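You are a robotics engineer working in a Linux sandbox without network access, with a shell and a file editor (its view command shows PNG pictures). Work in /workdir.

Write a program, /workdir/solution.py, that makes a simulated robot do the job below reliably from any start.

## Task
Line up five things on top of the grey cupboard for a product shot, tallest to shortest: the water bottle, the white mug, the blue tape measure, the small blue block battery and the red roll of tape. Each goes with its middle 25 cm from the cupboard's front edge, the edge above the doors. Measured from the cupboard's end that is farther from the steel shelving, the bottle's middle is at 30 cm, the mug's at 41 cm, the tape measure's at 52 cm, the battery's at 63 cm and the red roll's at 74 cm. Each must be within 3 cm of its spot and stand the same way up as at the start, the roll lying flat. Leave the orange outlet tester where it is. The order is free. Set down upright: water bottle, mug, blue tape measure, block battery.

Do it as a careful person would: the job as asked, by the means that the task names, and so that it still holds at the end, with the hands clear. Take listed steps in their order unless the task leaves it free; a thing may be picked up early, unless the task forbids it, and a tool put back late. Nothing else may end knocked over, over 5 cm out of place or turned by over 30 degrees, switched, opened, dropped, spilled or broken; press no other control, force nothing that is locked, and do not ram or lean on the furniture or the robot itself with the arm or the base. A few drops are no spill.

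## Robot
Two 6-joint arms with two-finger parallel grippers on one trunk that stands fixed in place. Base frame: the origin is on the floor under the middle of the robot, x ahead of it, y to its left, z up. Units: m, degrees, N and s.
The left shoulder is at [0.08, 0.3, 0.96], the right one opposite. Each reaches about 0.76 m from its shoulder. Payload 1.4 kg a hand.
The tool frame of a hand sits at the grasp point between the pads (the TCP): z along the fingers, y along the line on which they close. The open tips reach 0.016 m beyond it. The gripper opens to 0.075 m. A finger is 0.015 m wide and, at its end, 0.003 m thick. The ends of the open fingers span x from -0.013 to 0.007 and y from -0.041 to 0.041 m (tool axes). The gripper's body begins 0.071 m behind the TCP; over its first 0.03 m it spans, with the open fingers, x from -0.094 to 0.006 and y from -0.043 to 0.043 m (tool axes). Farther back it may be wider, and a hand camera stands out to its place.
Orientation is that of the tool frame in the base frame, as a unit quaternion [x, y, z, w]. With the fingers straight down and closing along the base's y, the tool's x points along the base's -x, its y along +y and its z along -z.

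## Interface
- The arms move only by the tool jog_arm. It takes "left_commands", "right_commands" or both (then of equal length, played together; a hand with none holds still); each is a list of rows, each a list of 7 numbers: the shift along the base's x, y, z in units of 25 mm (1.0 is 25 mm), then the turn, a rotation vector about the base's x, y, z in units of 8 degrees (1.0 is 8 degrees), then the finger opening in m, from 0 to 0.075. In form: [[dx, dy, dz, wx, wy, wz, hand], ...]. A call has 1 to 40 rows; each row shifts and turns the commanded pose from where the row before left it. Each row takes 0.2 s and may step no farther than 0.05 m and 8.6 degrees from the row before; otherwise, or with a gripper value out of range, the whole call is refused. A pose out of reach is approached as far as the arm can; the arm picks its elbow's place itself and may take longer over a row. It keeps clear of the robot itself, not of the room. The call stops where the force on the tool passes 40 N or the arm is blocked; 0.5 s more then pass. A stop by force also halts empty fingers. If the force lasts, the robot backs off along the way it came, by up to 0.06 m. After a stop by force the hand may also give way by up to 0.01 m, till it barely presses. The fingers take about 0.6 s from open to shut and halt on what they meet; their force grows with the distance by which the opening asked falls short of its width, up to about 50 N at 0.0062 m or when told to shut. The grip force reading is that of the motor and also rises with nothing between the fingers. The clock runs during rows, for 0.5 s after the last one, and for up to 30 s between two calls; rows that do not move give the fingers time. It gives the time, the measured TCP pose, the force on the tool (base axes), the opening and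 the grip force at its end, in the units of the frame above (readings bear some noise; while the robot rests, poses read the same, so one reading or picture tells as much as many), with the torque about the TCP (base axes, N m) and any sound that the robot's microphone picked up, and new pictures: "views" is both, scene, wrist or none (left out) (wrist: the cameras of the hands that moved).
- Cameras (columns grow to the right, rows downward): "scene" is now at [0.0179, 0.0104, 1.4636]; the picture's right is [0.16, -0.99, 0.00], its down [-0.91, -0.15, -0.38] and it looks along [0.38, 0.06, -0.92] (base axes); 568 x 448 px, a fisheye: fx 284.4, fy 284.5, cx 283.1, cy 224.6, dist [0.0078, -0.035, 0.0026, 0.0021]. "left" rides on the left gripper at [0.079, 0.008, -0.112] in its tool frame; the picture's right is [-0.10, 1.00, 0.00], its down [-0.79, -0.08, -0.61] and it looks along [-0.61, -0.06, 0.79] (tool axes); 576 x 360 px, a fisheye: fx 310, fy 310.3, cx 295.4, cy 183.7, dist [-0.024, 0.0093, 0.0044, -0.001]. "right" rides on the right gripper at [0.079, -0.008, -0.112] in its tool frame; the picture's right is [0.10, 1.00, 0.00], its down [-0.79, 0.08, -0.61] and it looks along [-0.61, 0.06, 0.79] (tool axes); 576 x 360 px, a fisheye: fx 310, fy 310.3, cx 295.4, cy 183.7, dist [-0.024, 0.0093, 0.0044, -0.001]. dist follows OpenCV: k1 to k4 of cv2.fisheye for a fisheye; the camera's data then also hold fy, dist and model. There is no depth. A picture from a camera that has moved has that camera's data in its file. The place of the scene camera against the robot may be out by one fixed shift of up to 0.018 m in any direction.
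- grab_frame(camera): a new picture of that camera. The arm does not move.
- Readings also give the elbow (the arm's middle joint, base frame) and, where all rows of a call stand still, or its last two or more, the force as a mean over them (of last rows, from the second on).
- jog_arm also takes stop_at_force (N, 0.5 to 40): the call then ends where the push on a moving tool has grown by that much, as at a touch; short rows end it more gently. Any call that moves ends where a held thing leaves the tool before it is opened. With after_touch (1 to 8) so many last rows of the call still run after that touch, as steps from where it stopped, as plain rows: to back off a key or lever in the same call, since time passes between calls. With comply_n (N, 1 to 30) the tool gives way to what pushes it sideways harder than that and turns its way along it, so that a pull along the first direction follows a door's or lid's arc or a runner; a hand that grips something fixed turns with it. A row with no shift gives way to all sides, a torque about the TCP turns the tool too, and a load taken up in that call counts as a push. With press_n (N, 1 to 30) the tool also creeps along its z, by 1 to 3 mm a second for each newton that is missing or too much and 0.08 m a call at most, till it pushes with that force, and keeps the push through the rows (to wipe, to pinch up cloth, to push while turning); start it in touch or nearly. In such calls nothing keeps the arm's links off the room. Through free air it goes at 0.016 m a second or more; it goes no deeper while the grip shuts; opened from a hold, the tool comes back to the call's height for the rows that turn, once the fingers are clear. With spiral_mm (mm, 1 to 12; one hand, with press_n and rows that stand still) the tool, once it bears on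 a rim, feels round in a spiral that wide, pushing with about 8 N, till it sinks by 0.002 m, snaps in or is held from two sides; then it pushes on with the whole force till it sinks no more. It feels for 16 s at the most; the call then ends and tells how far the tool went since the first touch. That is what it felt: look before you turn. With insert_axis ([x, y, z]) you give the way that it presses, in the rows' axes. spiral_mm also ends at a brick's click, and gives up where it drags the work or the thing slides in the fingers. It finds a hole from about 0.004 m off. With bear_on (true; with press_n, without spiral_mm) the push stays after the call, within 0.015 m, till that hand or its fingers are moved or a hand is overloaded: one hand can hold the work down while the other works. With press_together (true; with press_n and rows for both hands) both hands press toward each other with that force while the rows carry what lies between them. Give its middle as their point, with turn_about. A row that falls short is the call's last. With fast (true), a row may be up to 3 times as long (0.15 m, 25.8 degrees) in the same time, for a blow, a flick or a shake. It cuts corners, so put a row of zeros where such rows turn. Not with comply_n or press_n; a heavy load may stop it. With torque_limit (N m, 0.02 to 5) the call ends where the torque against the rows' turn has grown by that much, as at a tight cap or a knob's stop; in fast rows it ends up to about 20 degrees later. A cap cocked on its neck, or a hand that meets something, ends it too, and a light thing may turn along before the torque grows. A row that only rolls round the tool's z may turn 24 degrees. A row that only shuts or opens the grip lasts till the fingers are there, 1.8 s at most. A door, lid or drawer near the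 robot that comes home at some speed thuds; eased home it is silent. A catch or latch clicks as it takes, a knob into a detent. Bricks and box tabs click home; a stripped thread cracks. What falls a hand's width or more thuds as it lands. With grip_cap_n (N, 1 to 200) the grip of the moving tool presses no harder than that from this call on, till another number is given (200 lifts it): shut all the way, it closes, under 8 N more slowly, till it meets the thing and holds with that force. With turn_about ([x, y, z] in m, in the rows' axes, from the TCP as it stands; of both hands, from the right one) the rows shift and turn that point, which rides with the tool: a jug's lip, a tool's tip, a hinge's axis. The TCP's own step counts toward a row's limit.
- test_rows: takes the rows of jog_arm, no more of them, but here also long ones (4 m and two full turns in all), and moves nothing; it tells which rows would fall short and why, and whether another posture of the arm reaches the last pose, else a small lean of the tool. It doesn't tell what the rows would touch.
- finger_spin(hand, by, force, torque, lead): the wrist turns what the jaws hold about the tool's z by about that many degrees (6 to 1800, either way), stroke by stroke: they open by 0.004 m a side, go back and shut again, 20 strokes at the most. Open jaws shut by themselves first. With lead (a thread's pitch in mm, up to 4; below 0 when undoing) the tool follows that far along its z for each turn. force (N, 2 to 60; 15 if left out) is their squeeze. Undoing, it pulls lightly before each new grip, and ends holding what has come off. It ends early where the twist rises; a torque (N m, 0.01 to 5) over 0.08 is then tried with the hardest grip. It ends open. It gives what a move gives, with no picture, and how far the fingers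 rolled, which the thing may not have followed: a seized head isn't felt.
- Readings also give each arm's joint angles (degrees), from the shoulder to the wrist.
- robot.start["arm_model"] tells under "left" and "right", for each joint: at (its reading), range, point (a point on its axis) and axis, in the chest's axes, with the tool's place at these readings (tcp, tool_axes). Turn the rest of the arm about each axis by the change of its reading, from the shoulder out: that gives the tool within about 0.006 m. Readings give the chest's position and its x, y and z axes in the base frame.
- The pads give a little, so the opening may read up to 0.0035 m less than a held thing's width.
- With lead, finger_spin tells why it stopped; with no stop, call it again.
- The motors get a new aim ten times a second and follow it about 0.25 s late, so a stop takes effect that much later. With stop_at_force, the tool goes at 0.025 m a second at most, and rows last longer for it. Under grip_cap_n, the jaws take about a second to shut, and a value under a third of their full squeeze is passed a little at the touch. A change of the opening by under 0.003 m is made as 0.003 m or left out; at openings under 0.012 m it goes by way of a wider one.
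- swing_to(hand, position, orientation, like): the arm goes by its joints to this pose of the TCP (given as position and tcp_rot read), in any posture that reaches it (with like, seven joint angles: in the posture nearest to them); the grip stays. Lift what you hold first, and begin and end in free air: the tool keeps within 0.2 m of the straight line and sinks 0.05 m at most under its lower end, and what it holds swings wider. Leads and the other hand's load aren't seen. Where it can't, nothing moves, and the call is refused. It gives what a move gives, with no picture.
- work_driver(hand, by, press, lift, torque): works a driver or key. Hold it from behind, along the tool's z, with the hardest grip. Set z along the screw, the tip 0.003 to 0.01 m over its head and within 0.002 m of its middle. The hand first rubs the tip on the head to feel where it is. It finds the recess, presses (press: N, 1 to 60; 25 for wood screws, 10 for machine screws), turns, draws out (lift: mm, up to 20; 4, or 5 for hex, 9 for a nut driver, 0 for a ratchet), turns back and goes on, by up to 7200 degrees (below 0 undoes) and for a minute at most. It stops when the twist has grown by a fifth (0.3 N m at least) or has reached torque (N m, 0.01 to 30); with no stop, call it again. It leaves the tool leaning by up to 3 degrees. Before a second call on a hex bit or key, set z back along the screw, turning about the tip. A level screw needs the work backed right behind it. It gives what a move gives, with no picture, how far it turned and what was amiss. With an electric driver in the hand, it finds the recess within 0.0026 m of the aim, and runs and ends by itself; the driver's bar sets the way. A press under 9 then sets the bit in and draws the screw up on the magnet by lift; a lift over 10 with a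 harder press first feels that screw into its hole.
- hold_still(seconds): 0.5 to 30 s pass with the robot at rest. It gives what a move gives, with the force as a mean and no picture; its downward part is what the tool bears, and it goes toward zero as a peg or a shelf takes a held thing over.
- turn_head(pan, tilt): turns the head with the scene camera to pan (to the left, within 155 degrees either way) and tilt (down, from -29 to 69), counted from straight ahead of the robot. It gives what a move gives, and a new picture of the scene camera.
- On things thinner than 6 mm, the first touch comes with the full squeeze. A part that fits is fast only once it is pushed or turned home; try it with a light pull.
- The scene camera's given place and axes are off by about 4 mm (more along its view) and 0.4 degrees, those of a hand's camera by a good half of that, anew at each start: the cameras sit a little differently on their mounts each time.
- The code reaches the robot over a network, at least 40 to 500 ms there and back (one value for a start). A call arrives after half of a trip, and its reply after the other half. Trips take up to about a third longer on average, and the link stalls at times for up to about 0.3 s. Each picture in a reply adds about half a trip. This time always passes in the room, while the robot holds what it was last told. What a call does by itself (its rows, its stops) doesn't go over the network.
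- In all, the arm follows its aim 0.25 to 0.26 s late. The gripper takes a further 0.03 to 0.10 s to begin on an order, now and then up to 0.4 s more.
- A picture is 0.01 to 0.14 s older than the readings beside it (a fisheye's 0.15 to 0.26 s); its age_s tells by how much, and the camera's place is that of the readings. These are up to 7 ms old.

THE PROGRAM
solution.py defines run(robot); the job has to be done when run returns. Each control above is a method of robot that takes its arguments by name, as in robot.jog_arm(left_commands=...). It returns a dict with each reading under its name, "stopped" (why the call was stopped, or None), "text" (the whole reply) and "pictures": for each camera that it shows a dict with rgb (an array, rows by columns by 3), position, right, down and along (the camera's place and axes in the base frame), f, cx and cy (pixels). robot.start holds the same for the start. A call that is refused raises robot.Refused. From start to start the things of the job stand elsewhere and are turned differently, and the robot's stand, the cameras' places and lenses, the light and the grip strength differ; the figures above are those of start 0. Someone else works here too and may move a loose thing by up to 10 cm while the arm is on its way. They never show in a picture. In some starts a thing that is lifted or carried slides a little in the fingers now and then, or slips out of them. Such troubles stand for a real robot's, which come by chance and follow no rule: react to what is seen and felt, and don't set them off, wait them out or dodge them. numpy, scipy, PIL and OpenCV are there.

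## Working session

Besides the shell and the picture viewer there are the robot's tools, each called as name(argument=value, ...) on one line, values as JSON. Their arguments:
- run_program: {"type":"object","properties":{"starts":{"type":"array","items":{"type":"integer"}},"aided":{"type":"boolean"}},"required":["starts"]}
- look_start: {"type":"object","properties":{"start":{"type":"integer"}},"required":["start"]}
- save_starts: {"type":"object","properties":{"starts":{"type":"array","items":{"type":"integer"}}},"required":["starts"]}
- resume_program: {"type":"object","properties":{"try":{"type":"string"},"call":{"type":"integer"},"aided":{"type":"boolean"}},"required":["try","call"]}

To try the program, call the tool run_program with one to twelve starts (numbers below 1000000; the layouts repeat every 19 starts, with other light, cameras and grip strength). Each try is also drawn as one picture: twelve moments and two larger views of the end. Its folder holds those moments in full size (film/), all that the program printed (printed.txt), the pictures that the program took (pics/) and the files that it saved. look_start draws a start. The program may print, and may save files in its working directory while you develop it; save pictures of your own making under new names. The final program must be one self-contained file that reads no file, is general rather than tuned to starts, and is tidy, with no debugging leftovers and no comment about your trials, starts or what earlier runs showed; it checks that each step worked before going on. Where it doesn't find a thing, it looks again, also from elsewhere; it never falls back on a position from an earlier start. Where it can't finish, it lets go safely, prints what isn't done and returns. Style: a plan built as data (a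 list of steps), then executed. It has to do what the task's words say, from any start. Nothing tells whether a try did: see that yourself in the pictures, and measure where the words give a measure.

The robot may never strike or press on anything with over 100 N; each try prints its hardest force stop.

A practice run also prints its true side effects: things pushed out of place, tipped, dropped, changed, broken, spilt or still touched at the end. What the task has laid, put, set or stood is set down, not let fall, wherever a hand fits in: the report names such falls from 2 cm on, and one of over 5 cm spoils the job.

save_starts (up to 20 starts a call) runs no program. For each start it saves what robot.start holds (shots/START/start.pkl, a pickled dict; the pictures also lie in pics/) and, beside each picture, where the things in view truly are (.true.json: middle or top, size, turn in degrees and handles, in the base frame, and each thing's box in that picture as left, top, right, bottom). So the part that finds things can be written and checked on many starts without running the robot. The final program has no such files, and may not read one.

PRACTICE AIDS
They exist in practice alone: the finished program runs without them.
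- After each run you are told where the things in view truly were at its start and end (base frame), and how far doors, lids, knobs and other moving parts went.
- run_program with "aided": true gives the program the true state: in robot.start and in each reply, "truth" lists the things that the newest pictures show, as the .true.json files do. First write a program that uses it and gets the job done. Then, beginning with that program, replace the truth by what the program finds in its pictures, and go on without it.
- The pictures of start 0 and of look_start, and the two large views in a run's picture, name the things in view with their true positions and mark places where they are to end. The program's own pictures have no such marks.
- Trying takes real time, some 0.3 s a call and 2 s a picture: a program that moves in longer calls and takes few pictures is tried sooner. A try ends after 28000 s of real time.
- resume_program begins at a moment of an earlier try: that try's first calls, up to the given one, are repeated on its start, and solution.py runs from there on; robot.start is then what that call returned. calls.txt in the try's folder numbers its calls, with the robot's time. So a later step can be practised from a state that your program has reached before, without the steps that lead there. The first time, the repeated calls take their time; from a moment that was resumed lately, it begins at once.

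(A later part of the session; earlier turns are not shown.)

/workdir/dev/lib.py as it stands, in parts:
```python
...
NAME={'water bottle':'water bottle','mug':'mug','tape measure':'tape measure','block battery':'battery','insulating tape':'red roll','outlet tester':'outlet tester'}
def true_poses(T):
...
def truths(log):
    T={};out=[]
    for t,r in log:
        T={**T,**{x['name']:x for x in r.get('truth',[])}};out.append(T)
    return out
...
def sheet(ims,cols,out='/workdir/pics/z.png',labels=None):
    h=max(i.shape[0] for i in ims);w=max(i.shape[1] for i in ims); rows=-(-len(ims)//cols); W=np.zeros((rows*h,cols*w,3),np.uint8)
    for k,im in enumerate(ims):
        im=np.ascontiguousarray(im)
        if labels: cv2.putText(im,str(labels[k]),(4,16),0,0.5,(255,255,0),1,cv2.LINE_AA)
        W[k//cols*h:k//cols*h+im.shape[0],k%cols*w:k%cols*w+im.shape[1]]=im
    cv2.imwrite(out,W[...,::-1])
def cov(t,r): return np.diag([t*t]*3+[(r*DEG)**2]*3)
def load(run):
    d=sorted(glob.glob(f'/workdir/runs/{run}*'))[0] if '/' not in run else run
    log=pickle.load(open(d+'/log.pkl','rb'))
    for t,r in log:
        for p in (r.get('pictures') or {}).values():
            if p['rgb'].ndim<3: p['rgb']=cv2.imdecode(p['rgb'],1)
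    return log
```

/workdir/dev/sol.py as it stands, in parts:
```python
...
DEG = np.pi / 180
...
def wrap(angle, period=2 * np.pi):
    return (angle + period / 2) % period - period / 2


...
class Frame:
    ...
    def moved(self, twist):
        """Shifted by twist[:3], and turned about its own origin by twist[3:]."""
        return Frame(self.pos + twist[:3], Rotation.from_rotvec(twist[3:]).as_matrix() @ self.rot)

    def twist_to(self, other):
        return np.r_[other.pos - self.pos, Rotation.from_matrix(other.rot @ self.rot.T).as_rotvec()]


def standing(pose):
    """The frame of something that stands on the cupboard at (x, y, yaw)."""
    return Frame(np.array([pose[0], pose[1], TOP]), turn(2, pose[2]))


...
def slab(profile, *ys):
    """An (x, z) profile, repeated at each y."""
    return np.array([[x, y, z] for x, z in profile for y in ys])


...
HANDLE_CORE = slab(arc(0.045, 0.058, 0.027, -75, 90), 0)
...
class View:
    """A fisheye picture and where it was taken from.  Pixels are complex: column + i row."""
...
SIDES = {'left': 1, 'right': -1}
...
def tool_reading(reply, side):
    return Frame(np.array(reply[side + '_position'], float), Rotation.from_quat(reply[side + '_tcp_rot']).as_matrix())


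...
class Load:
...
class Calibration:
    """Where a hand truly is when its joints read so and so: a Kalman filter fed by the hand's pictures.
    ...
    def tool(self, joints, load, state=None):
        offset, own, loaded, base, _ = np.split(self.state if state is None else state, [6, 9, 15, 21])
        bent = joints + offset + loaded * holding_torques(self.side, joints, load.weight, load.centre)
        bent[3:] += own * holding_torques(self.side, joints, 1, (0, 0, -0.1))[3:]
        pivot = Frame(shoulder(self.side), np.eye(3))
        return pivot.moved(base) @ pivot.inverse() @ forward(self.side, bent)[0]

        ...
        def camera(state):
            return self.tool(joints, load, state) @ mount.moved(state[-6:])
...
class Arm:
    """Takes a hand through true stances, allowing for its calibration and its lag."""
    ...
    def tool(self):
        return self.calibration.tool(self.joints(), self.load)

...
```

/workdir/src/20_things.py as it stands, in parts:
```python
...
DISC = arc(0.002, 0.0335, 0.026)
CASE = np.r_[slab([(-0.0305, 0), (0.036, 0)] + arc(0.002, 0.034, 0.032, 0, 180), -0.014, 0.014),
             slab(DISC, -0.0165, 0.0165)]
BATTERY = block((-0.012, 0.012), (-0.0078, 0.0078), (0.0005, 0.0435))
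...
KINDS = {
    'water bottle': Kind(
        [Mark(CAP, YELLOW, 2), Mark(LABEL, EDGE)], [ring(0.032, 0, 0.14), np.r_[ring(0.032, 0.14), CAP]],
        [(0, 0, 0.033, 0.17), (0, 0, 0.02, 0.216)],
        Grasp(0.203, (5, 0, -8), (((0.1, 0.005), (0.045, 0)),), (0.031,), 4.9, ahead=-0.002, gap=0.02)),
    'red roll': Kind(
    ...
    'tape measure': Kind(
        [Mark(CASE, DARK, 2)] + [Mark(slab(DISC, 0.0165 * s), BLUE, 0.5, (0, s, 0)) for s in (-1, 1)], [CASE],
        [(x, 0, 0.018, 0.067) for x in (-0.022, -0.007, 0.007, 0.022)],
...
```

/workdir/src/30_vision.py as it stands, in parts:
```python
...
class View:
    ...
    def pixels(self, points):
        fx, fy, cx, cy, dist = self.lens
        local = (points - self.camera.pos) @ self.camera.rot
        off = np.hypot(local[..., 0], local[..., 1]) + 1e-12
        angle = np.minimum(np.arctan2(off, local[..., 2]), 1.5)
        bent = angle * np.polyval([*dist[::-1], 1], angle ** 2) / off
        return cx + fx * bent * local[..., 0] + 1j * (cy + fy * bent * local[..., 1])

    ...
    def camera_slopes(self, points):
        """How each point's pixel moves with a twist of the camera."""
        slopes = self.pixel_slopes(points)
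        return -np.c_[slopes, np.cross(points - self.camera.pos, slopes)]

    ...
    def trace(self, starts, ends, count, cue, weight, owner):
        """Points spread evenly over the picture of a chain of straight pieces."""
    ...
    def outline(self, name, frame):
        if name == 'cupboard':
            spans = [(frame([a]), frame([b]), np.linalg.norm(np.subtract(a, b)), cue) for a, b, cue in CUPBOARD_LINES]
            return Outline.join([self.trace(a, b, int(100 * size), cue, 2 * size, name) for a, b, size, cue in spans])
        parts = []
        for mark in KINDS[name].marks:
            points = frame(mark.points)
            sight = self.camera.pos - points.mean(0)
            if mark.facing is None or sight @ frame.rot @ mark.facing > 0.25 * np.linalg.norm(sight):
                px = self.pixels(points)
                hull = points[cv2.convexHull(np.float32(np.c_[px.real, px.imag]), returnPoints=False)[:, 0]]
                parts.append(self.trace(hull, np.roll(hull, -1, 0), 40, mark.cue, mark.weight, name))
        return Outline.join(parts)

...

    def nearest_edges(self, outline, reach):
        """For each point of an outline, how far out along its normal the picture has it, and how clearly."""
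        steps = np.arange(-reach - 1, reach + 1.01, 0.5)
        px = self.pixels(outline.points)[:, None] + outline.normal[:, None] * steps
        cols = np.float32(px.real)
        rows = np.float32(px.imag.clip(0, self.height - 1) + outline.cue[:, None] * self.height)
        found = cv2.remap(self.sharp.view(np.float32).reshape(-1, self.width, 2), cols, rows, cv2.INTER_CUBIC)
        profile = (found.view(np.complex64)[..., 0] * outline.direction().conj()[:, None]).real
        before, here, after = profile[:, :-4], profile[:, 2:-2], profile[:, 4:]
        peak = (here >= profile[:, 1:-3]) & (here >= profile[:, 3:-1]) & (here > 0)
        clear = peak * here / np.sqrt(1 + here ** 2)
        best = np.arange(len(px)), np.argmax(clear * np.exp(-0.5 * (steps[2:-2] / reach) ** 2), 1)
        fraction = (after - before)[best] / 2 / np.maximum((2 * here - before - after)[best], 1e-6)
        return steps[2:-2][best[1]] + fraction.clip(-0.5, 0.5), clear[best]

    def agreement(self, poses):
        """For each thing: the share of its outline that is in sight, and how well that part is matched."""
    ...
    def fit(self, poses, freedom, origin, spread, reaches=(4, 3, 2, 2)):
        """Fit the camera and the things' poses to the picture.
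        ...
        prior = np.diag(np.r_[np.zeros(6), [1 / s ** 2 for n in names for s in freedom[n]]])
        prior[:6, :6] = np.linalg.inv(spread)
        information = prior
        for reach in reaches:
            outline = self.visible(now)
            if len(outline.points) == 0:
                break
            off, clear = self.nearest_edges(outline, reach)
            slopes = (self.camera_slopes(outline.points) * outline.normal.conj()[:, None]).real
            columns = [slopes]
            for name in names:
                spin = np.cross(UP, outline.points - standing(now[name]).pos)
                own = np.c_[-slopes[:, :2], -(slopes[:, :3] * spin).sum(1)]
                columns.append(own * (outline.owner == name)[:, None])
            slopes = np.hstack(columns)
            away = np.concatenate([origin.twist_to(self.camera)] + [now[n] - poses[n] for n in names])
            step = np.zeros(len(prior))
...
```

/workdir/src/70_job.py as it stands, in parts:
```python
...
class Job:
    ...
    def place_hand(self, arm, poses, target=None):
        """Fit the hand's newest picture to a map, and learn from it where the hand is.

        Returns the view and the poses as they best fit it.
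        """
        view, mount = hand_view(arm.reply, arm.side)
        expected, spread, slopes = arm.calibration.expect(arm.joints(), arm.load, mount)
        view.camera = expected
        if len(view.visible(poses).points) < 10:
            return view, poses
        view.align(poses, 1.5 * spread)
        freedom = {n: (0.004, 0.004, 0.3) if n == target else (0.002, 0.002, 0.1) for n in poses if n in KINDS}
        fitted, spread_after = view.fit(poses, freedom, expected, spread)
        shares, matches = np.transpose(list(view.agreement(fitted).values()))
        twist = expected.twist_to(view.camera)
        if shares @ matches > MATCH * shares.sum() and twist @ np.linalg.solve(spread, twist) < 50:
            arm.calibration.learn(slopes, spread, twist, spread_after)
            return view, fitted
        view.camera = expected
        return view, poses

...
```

View /workdir/pics/z.png

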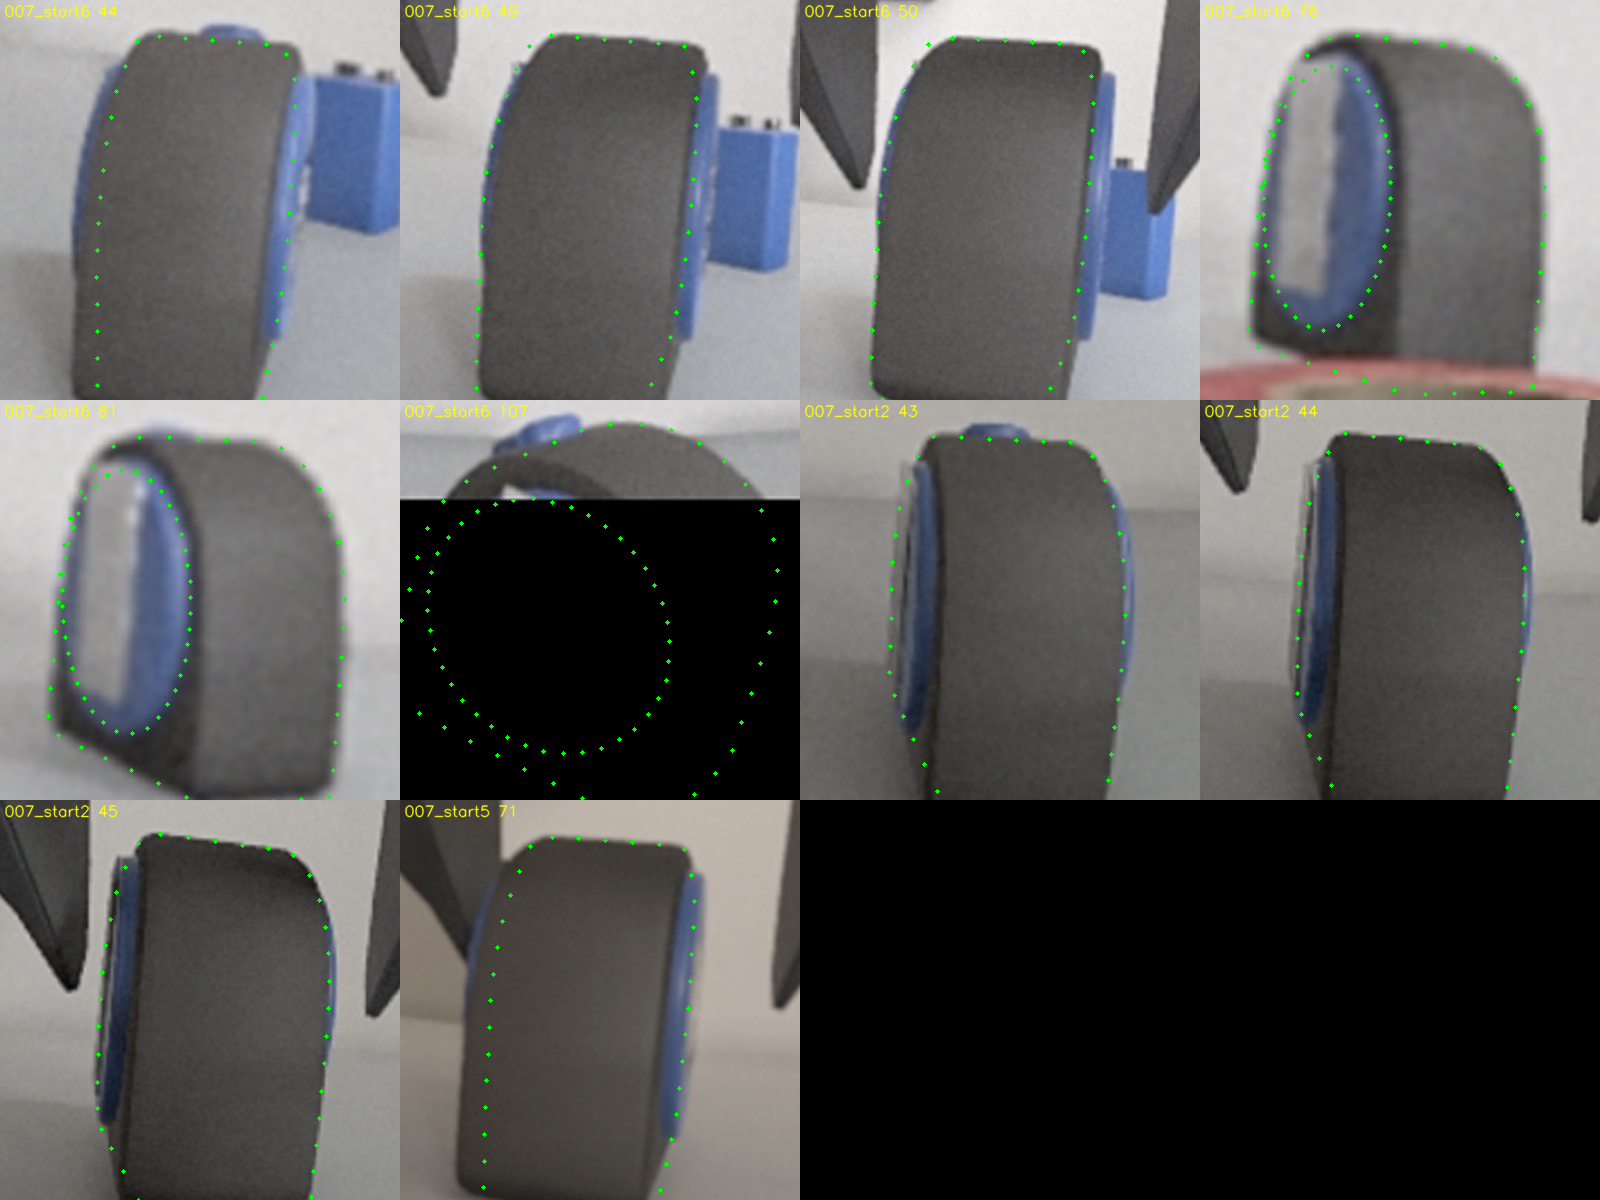

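```bash
cd /workdir; python3 - <<'E'
p='src/30_vision.py'; s=open(p).read()
s=s.replace('''    def nearest_edges(self, outline, reach):
        """For each point of an outline, how far out along its normal the picture has it, and how clearly."""
        steps = np.arange(-reach - 1, reach + 1.01, 0.5)
        px = self.pixels(outline.points)[:, None] + outline.normal[:, None] * steps
''','''    def grain(self, outline):
        """How exactly each point can be expected, in pixels: to one of them, or to a millimetre."""
        return np.maximum(1, 0.001 * self.lens[0] / np.linalg.norm(outline.points - self.camera.pos, axis=1))

    def nearest_edges(self, outline, reach):
        """For each point of an outline, how many grains out along its normal the picture has it, and how clearly."""
        steps = np.arange(-reach - 1, reach + 1.01, 0.5)
        px = self.pixels(outline.points)[:, None] + (outline.normal * self.grain(outline))[:, None] * steps
''')
s=s.replace("slopes = (self.camera_slopes(outline.points) * outline.normal.conj()[:, None]).real","slopes = (self.camera_slopes(outline.points) * (outline.normal.conj() / self.grain(outline))[:, None]).real")
open(p,'w').write(s)
p='src/20_things.py'; s=open(p).read()
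s=s.replace("0, 180), -0.014, 0.014),\n             slab(DISC, -0.0165, 0.0165)]","0, 180), -0.0148, 0.0148),\n             slab(DISC, -0.0175, 0.0175)]").replace("slab(DISC, 0.0165 * s)","slab(DISC, 0.0175 * s)")
open(p,'w').write(s)
p='src/70_job.py'; s=open(p).read()
s=s.replace("view.fit(poses, freedom, expected, spread)","view.fit(poses, freedom, expected, spread, (7, 5, 3, 2, 2))")
open(p,'w').write(s)
E
cd dev; cat > rw.py <<'E'
from lib import *
import copy
class FA:
    def __init__(s,side): s.side=side; s.calibration=Calibration(side); s.load=Load()
    joints=Arm.joints; tool=Arm.tool; width=Arm.width
rng=np.random.default_rng(0); pos={};neg={}
NEG=int(os.environ.get('NEG',0))
for run in sys.argv[1:]:
    log=load(run); arms={s:FA(s) for s in SIDES}; j=Job.__new__(Job); TT=truths(log)
    for i,(t,r) in enumerate(log):
        if 'fit' not in r: continue
        a=arms[r['dev']['side']]; a.reply=r; P=r['fit']['before']; tg=r['fit']['target']
        if tg and NEG:
            b=copy.copy(a); b.calibration=copy.deepcopy(a.calibration); d=rng.uniform(.02,.06); an=rng.uniform(0,7)
            Q={**P,tg:P[tg]+[d*np.cos(an),d*np.sin(an),0]}; v,F=j.place_hand(b,Q,tg); sh,m=v.agreement(F)[tg]
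            neg.setdefault(tg,[]).append((round(m,2),round(sh,1),int(1e3*d),int(1e3*np.linalg.norm(F[tg][:2]-Q[tg][:2])),int(1e3*np.linalg.norm(b.tool().pos-a.tool().pos))))
        before=a.tool().pos
        v,F=j.place_hand(a,P,tg)
        if F is P: print('REJ',run,i,tg,{n:np.round(x,2).tolist() for n,x in v.agreement(F).items() if x[0]>0})
        if tg:
            sh,m=v.agreement(F)[tg]; tp=true_poses(TT[i]).get(tg,F[tg])
            pos.setdefault(tg,[]).append((m,sh,1e3*np.linalg.norm(F[tg][:2]-P[tg][:2]),wrap(F[tg][2]-tp[2],np.pi)/DEG,1e3*np.linalg.norm(a.tool().pos-before),run[-1:],i))
for n,L in pos.items():
    A=np.array([l[:5] for l in L]); print(n,len(L),'match med %.2f'%np.median(A[:,0]),'lowest',[(round(l[0],2),round(l[1],1),l[5],l[6]) for l in sorted(L)[:4]],'shift %.1f/%.1f'%(A[:,2].mean(),A[:,2].max()),'cal %.1f/%.1f'%(A[:,4].mean(),A[:,4].max()),'yaw',np.percentile(A[:,3],[0,25,50,75,100]).round() if KINDS[n].period else '')
    if NEG: print('   neg',[tuple(map(float,x)) for x in sorted(neg[n])[::-1][:6]], 'unseen',sum(x[1]<=.15 for x in neg[n]))
E
export OMP_NUM_THREADS=1 OPENBLAS_NUM_THREADS=1; time NEG=1 python3 rw.py 006_start1 007_start0 007_start2 007_start4 007_start5 007_start6 008_start3 2>&1 | sed 's/np.float64//g'
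```

```text
water bottle 24 match med 0.57 lowest [((0.48), (0.7), '3', 15), ((0.49), (0.7), '6', 16), ((0.51), (0.7), '3', 14), ((0.51), (0.7), '6', 15)] shift 1.6/4.1 cal 1.0/3.7 yaw 
   neg [(0.57, 0.7, 20.0, 9.0, 4.0), (0.09, 0.7, 55.0, 0.0, 0.0), (0.09, 0.7, 24.0, 0.0, 0.0), (0.08, 0.6, 25.0, 0.0, 0.0), (0.06, 0.7, 27.0, 0.0, 0.0), (0.06, 0.7, 21.0, 0.0, 0.0)] unseen 0
tape measure 19 match med 0.85 lowest [((0.72), (0.9), '6', 44), ((0.74), (1.0), '6', 48), ((0.74), (0.8), '2', 43), ((0.76), (0.9), '0', 43)] shift 1.9/3.5 cal 0.8/1.8 yaw [-4. -2. -1. -1.  4.]
   neg [(0.53, 1.0, 37.0, 0.0, 0.0), (0.4, 0.6, 39.0, 0.0, 0.0), (0.33, 1.0, 52.0, 1.0, 0.0), (0.33, 1.0, 35.0, 2.0, 0.0), (0.32, 1.0, 41.0, 0.0, 0.0), (0.31, 0.9, 42.0, 7.0, 0.0)] unseen 0
battery 21 match med 0.85 lowest [((0.77), (1.0), '5', 86), ((0.77), (1.0), '5', 100), ((0.78), (1.0), '5', 87), ((0.8), (1.0), '1', 44)] shift 1.2/3.7 cal 1.0/2.8 yaw [-9. -8.  4.  8. 16.]
   neg [(0.36, 0.9, 50.0, 2.0, 1.0), (0.28, 1.0, 23.0, 3.0, 2.0), (0.09, 1.0, 35.0, 0.0, 0.0), (0.09, 0.7, 36.0, 0.0, 0.0), (0.06, 0.8, 39.0, 0.0, 0.0), (0.04, 1.0, 48.0, 0.0, 0.0)] unseen 0
red roll 25 match med 0.76 lowest [((0.01), (1.0), '0', 70), ((0.6), (1.0), '4', 71), ((0.61), (1.0), '5', 118), ((0.61), (1.0), '0', 76)] shift 1.2/3.3 cal 0.9/3.3 yaw 
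   neg [(0.22, 0.9, 22.0, 0.0, 0.0), (0.2, 1.0, 29.0, 3.0, 0.0), (0.2, 0.9, 33.0, 1.0, 0.0), (0.2, 0.8, 24.0, 0.0, 0.0), (0.19, 1.0, 30.0, 2.0, 1.0), (0.19, 1.0, 21.0, 0.0, 0.0)] unseen 0
mug 24 match med 0.79 lowest [((0.68), (0.7), '6', 32), ((0.72), (0.7), '4', 30), ((0.73), (0.7), '5', 45), ((0.74), (0.5), '5', 55)] shift 1.3/3.1 cal 1.4/5.8 yaw 
   neg [(0.63, 0.5, 54.0, 4.0, 1.0), (0.52, 0.7, 45.0, 2.0, 0.0), (0.4, 0.9, 52.0, 4.0, 0.0), (0.36, 0.4, 57.0, 2.0, 1.0), (0.34, 0.7, 39.0, 1.0, 1.0), (0.33, 0.8, 59.0, 1.0, 0.0)] unseen 0
real	1m26.541s
user	1m24.190s
sys	0m1.987s
```

```bash
cd /workdir; python3 - <<'E'
p='src/30_vision.py'; s=open(p).read()
s=s.replace('''                parts.append(self.trace(hull, np.roll(hull, -1, 0), 40, mark.cue, mark.weight, name))
''','''                part, bottom = self.trace(hull, np.roll(hull, -1, 0), 40, mark.cue, mark.weight, name), points[:, 2].min()
                parts.append(part if self.camera.pos[2] > bottom else part[part.points[:, 2] > bottom + 0.001])
''')
open(p,'w').write(s)
E
cd dev; python3 - <<'E'
from lib import *
for run in ['006_start1','007_start0','007_start2','007_start3','007_start4','007_start5','007_start6']:
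    log=load(run); cmd={s:tool_reading(log[0][1],s) for s in SIDES}; prev=log[0][1]; out=[]
    for i,(t,r) in enumerate(log):
        for s in SIDES:
            rows=r.get('args',{}).get(s+'_commands')
            if rows:
                c=cmd[s]
                for row in rows: c=c.moved(np.array(row[:6])*([.025]*3+[8*DEG]*3))
                m=tool_reading(r,s); tw=m.twist_to(c); mv=tool_reading(prev,s).twist_to(m); cm=cmd[s].twist_to(c)
                if np.linalg.norm(tw[:3])>.04 or r['stopped']: print(run[-1],i,t[:6],len(rows),'lag %.0f %.1f'%(1e3*np.linalg.norm(tw[:3]),np.linalg.norm(tw[3:])/DEG),'moved %.0f cmd %.0f'%(1e3*np.linalg.norm(mv[:3]),1e3*np.linalg.norm(cm[:3])),'dt %.1f'%(r['clock']-prev['clock']),'STOP' if r['stopped'] else '')
                cmd[s]=m if r['stopped'] else c
        prev=r
E
```

```text
1 18 take 11 lag 65 10.3 moved 15 cmd 82 dt 2.8 
1 19 bring 15 lag 54 8.4 moved 146 cmd 146 dt 3.6 
1 20 bring 4 lag 53 8.5 moved 12 cmd 14 dt 1.4 
1 21 let_go 7 lag 58 8.8 moved 14 cmd 9 dt 1.9 
1 76 take 7 lag 41 6.2 moved 14 cmd 62 dt 2.0 
0 18 take 11 lag 61 10.1 moved 11 cmd 72 dt 2.9 
0 19 bring 22 lag 54 8.4 moved 216 cmd 217 dt 5.2 
0 20 bring 4 lag 50 8.1 moved 13 cmd 17 dt 1.6 
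0 21 bring 4 lag 45 8.0 moved 6 cmd 11 dt 1.6 
0 22 let_go 7 lag 48 7.3 moved 5 cmd 4 dt 2.1 
2 18 take 11 lag 65 10.2 moved 14 cmd 82 dt 2.9 
2 19 bring 13 lag 53 8.7 moved 128 cmd 127 dt 3.4 
2 20 bring 4 lag 46 8.3 moved 9 cmd 16 dt 1.6 
2 21 bring 4 lag 50 8.5 moved 9 cmd 5 dt 1.6 
2 22 let_go 7 lag 49 7.4 moved 5 cmd 6 dt 2.2 
3 28 take 11 lag 87 13.9 moved 3 cmd 89 dt 3.4 STOP
3 29 let_go 5 lag 44 6.8 moved 20 cmd 64 dt 1.8 
3 47 take 11 lag 70 10.8 moved 1 cmd 81 dt 3.4 STOP
3 66 take 11 lag 69 10.9 moved 3 cmd 92 dt 3.4 STOP
3 67 let_go 4 lag 35 5.7 moved 1 cmd 35 dt 2.0 STOP
3 80 take 11 lag 85 13.9 moved 2 cmd 89 dt 3.4 STOP
3 81 let_go 5 lag 67 11.0 moved 2 cmd 67 dt 2.3 STOP
3 82 let_go 5 lag 67 10.6 moved 2 cmd 67 dt 2.2 STOP
3 83 let_go 5 lag 67 11.2 moved 2 cmd 67 dt 2.2 STOP
4 18 take 11 lag 67 10.4 moved 16 cmd 88 dt 2.9 
4 19 bring 12 lag 53 8.6 moved 106 cmd 106 dt 3.0 
4 20 bring 4 lag 45 7.6 moved 10 cmd 19 dt 1.5 
4 21 let_go 7 lag 53 7.9 moved 13 cmd 5 dt 2.1 
5 20 take 11 lag 94 14.9 moved 2 cmd 83 dt 3.4 STOP
5 21 let_go 5 lag 76 11.8 moved 2 cmd 76 dt 2.1 STOP
5 47 take 7 lag 40 6.4 moved 13 cmd 61 dt 2.1 
5 49 bring 11 lag 36 1.4 moved 85 cmd 103 dt 2.5 STOP
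5 59 take 7 lag 46 6.8 moved 14 cmd 70 dt 2.1 
5 75 take 7 lag 43 6.5 moved 7 cmd 42 dt 2.1 
5 76 take 4 lag 41 6.0 moved 15 cmd 13 dt 1.5 
6 18 take 11 lag 63 9.7 moved 19 cmd 88 dt 2.9 
6 19 take 4 lag 53 8.4 moved 1 cmd 11 dt 1.5 
6 20 bring 10 lag 53 8.5 moved 90 cmd 91 dt 2.7 
6 21 bring 4 lag 44 7.6 moved 2 cmd 10 dt 1.4 
6 22 bring 4 lag 46 8.0 moved 4 cmd 2 dt 1.5 
6 23 let_go 7 lag 52 7.7 moved 12 cmd 7 dt 2.1 
6 113 take 4 lag 44 6.5 moved 3 cmd 18 dt 1.5 
```

```bash
cd /workdir/dev; cat > lz.py <<'E'
from lib import *
INV={v:k for k,v in NAME.items()}
for run in sys.argv[1:]:
    log=load(run); T=truths(log); tg=None; line=''
    for i,(t,r) in enumerate(log):
        if 'fit' in r and r['fit']['target']: tg=r['fit']['target']
        ph=t.split('/')[0]
        if ph in('take','bring','let_go') and 'dev' in r and INV[tg] in T[i]:
            x=T[i][INV[tg]]; d=r['dev']
            if not line: line=f'{run[-2:]} {tg[:3]} {i}:'; z0=x['centre'][2]; s0=d['stance'].copy()
            line+=' %s[%.0f/%.0f t%d p%.1f]'%(ph[0],1e3*(d['stance'][2]-s0[2]),1e3*(x['centre'][2]-z0),x['tilt'],(d['stance'][4]-s0[4])/DEG)
        elif line: print(line); line=''
E
python3 lz.py 006_start1 007_start0 007_start2 007_start4 007_start5 007_start6 | sort -k2,2
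```

```text
t0 bat 60: t[0/0 t0 p0.0] t[17/16 t0 p0.4] b[17/14 t0 p-0.0] l[3/1 t2 p-2.1] l[3/0 t1 p-1.2] l[3/0 t1 p-1.1] l[3/0 t0 p-1.1]
t1 bat 47: t[0/0 t0 p0.0] t[12/12 t0 p0.5] b[20/19 t0 p-0.3] l[3/3 t1 p-0.5] l[0/0 t0 p-0.4] l[1/0 t0 p-0.5] l[1/0 t0 p-0.5]
t2 bat 59: t[0/0 t0 p0.0] t[15/14 t1 p0.4] b[20/17 t0 p-0.3] l[3/0 t0 p-0.3] l[3/0 t1 p-1.4] l[3/1 t1 p-1.2] l[4/0 t0 p-1.3]
t4 bat 59: t[0/0 t0 p0.0] t[12/12 t1 p0.9] b[19/19 t1 p-0.2] l[2/0 t1 p-0.0] l[1/0 t1 p-0.8] l[1/0 t1 p-0.4] l[1/0 t0 p-0.4]
t5 bat 103: t[0/0 t0 p0.0] t[20/20 t0 p0.3] t[17/17 t0 p0.1] b[5/4 t1 p0.4] b[10/8 t0 p0.3] b[19/19 t1 p-0.5] l[-0/0 t0 p-0.2] l[0/1 t1 p-1.3] l[0/1 t1 p-1.1] l[-2/0 t0 p-0.8]
t5 bat 89: t[0/0 t1 p0.0] t[16/0 t0 p-0.5] b[22/5 t0 p-0.8] b[17/0 t1 p-0.4] l[17/1 t2 p-3.2] l[16/1 t3 p-3.6] l[18/1 t3 p-3.8] l[18/0 t0 p-3.8]
t6 bat 65: t[0/0 t0 p0.0] t[13/12 t1 p0.4] b[19/18 t0 p0.1] l[1/1 t1 p-1.2] l[1/1 t2 p-1.7] l[2/1 t2 p-1.5] l[1/0 t0 p-1.5]
t0 mug 32: t[0/0 t0 p0.0] t[11/8 t2 p0.9] t[19/15 t2 p-0.7] b[17/12 t2 p-0.4] l[6/1 t2 p-1.2] l[4/1 t2 p-1.2] l[5/1 t2 p-1.3] l[9/-1 t0 p-1.5]
t1 mug 75: t[0/0 t0 p0.0] t[14/11 t1 p-0.1] b[19/31 t3 p-0.0] l[10/6 t2 p-0.9] l[4/1 t1 p-0.2] l[4/1 t2 p-0.5] l[3/-1 t0 p-0.4]
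t2 mug 32: t[0/0 t1 p0.0] t[12/8 t2 p1.3] b[20/15 t2 p-0.2] b[15/10 t1 p0.9] l[6/1 t2 p-0.8] l[4/1 t2 p-0.9] l[4/1 t2 p-0.7] l[5/-1 t0 p-0.9]
t4 mug 32: t[0/0 t0 p0.0] t[14/11 t1 p0.6] b[17/14 t1 p-0.1] l[4/1 t2 p-1.2] l[2/1 t2 p-1.4] l[2/1 t2 p-1.4] l[2/-1 t0 p-1.4]
t5 mug 46: t[0/0 t0 p0.0] t[13/9 t1 p0.8] t[14/10 t2 p0.2]
t5 mug 50: l[0/0 t0 p0.0] l[-1/0 t0 p0.0]
t5 mug 58: t[0/0 t0 p0.0] t[14/10 t2 p0.5] b[23/20 t2 p-0.5] b[18/14 t2 p0.3] l[5/1 t2 p-0.8] l[3/1 t2 p-0.5] l[2/1 t2 p-0.1] l[6/-1 t0 p-0.6]
t6 mug 111: t[0/0 t1 p0.0] t[8/6 t2 p0.4] t[12/8 t2 p0.2] b[10/3 t2 p0.2] b[16/13 t2 p-0.5] l[4/1 t2 p-1.1] l[3/1 t2 p-0.9] l[2/1 t2 p-0.5] l[11/-1 t0 p-1.7]
t6 mug 33: t[0/0 t1 p0.0] t[12/9 t0 p0.5] b[22/19 t1 p-0.5] b[20/16 t1 p-0.1] l[4/1 t2 p-0.6] l[2/1 t2 p-0.9] l[2/1 t2 p-0.9] l[2/-1 t0 p-0.8]
t0 red 77: t[0/0 t0 p0.0] t[19/17 t0 p-0.6] b[20/15 t0 p-1.0] l[4/0 t1 p-2.1] l[4/0 t1 p-2.4] l[6/1 t1 p-2.2] l[7/-1 t0 p-2.6]
t1 red 60: t[0/0 t0 p0.0] t[19/19 t1 p-0.9] t[18/18 t0 p-0.3] b[19/16 t0 p-0.4] l[6/3 t1 p-0.8] l[3/0 t2 p-1.8] l[3/1 t2 p-2.3] l[1/-1 t0 p-1.9]
t2 red 72: t[0/0 t0 p0.0] t[17/16 t0 p-0.4] b[17/13 t0 p-0.1] l[4/0 t0 p-0.6] l[4/0 t1 p-1.4] l[4/0 t1 p-1.4] l[1/-1 t0 p-1.3]
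t4 red 72: t[0/0 t0 p0.0] t[15/14 t1 p0.5] b[20/18 t1 p-0.5] l[2/0 t1 p-0.8] l[2/0 t1 p-1.1] l[2/0 t1 p-1.3] l[2/-1 t0 p-1.3]
t5 red 119: t[0/0 t0 p0.0] t[19/18 t1 p-0.7] b[22/20 t3 p-1.1] b[17/14 t3 p-0.5] l[3/1 t3 p-0.8] l[2/0 t2 p-1.7] l[4/2 t2 p-1.6] l[4/-1 t0 p-1.6]
t6 red 96: t[0/0 t0 p0.0] t[14/12 t0 p-0.0] b[20/16 t0 p-0.6] b[17/14 t0 p-0.2] l[4/1 t2 p-1.9] l[3/1 t2 p-2.2] l[4/1 t3 p-2.9] l[4/-1 t0 p-2.1]
t0 tap 46: t[0/0 t0 p0.0] t[6/3 t2 p1.8] t[16/13 t1 p0.1] b[14/10 t1 p0.5] l[4/0 t1 p-1.5] l[2/0 t1 p-1.2] l[3/0 t1 p-1.4] l[3/-1 t1 p-1.4]
t1 tap 31: t[0/0 t0 p0.0] t[4/3 t2 p1.4] t[14/13 t1 p0.1] b[32/28 t1 p-1.5] b[11/7 t1 p0.6] b[11/6 t1 p0.5] l[6/1 t0 p-0.5] l[3/0 t0 p-0.4] l[3/0 t0 p-0.4] l[6/-1 t1 p-0.8]
t2 tap 46: t[0/0 t1 p0.0] t[10/9 t2 p1.7] b[10/8 t1 p1.0] l[3/1 t1 p-0.8] l[1/1 t1 p-1.2] l[2/2 t2 p-1.8] l[-0/0 t1 p-1.1]
t4 tap 45: t[0/0 t0 p0.0] t[4/2 t2 p1.6] t[11/9 t1 p0.4] b[15/13 t0 p0.2] l[2/0 t1 p-1.0] l[1/0 t1 p-0.8] l[1/0 t1 p-1.0] l[2/-1 t1 p-1.0]
t5 tap 74: t[0/0 t0 p0.0] t[7/4 t2 p1.7] t[20/18 t1 p-1.0] t[17/16 t0 p-0.2] b[18/13 t1 p0.2] l[6/1 t2 p-0.7] l[4/1 t2 p-0.7] l[4/1 t2 p-0.8] l[4/-1 t1 p-0.6]
t6 tap 51: t[0/0 t0 p0.0] t[8/5 t2 p1.9] t[17/15 t0 p-0.2] b[18/14 t1 p0.2] l[5/0 t1 p-1.0] l[2/0 t1 p-0.8] l[3/0 t1 p-0.8] l[-0/-1 t1 p-0.7]
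t0 wat 17: t[0/0 t0 p0.0] t[10/7 t1 p0.5] b[31/24 t2 p-0.8] b[18/11 t2 p0.4] b[12/5 t2 p0.7] l[7/0 t2 p-1.0] l[4/0 t2 p-1.3] l[4/0 t2 p-1.5] l[3/-1 t0 p-1.3]
t1 wat 17: t[0/0 t0 p0.0] t[15/12 t0 p-0.4] b[32/26 t1 p-1.9] b[20/14 t1 p-0.4] l[7/0 t0 p-1.0] l[3/0 t1 p-1.6] l[3/0 t0 p-1.6] l[4/-1 t0 p-1.6]
t2 wat 17: t[0/0 t1 p0.0] t[14/10 t0 p-0.1] b[30/24 t1 p-1.1] b[21/15 t0 p-0.4] b[12/6 t1 p0.3] l[7/0 t1 p-1.6] l[3/0 t1 p-1.8] l[4/0 t1 p-1.9] l[0/-1 t0 p-1.5]
t4 wat 17: t[0/0 t1 p0.0] t[16/12 t1 p-0.3] b[28/23 t1 p-1.2] b[18/13 t1 p-0.3] l[5/0 t1 p-1.3] l[2/0 t2 p-1.3] l[2/0 t1 p-1.3] l[1/-1 t0 p-0.9]
t5 wat 19: t[0/0 t0 p0.0]
t5 wat 22: l[0/0 t2 p0.0] l[-38/-37 t3 p5.6] l[-39/-37 t3 p5.5] l[-21/-38 t0 p1.7]
t5 wat 32: t[0/0 t0 p0.0] t[23/20 t1 p-1.4] t[15/12 t1 p-0.1] b[18/13 t2 p-0.1] l[7/0 t2 p-1.0] l[3/0 t2 p-1.5] l[3/0 t2 p-1.4] l[3/-1 t0 p-1.4]
t6 wat 17: t[0/0 t0 p0.0] t[19/15 t0 p-0.7] t[18/15 t0 p-0.6] b[22/18 t1 p-0.8] b[20/17 t0 p-0.6] b[16/12 t0 p-0.3] l[4/0 t1 p-1.4] l[1/0 t1 p-1.5] l[1/0 t1 p-1.7] l[-3/-1 t0 p-0.8]
```

```bash
cd /workdir/dev; cat > mg.py <<'E'
from lib import *
ims=[];lab=[]
for run,ids in [('007_start6',[13,43,47,122]),('006_start1',[13,-1]),('007_start0',[13,-1]),('007_start2',[13,-1]),('007_start4',[13,-1]),('007_start5',[13,-1]),('007_start3',[13])]:
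    log=load(run); T=truths(log)
    for i in ids:
        r=log[i][1]
        if 'map' not in r: continue
        v=View(r['pictures']['scene']); P=r['map']; v.camera=v.camera.moved(r['head']); v.fit({'cupboard':P['cupboard']},{},v.camera,cov(.002,.2))
        c=v.pixels(standing(P['mug'])([0,0,.05])); s=5
        M=np.array([[s,0,160-s*c.real],[0,s,160-s*c.imag]]); im=cv2.warpAffine(r['pictures']['scene']['rgb'],M,(320,320),flags=cv2.INTER_CUBIC)
        ty=true_poses(T[i])['mug'][2]
        for p in v.pixels(standing([*P['mug'][:2],ty])(HANDLE_CORE)): cv2.circle(im,tuple(np.int32(M@[p.real,p.imag,1]).tolist()),1,(0,255,0),-1)
        for p in v.pixels(standing(P['mug'])(HANDLE_CORE)): cv2.circle(im,tuple(np.int32(M@[p.real,p.imag,1]).tolist()),1,(255,0,0),-1)
        ims.append(im);lab.append(f'{run[-1]} {i} est %.0f true %.0f'%(P['mug'][2]/DEG,ty/DEG))
sheet(ims,5,labels=lab)
E
python3 mg.py
```

```text
(no output)
```

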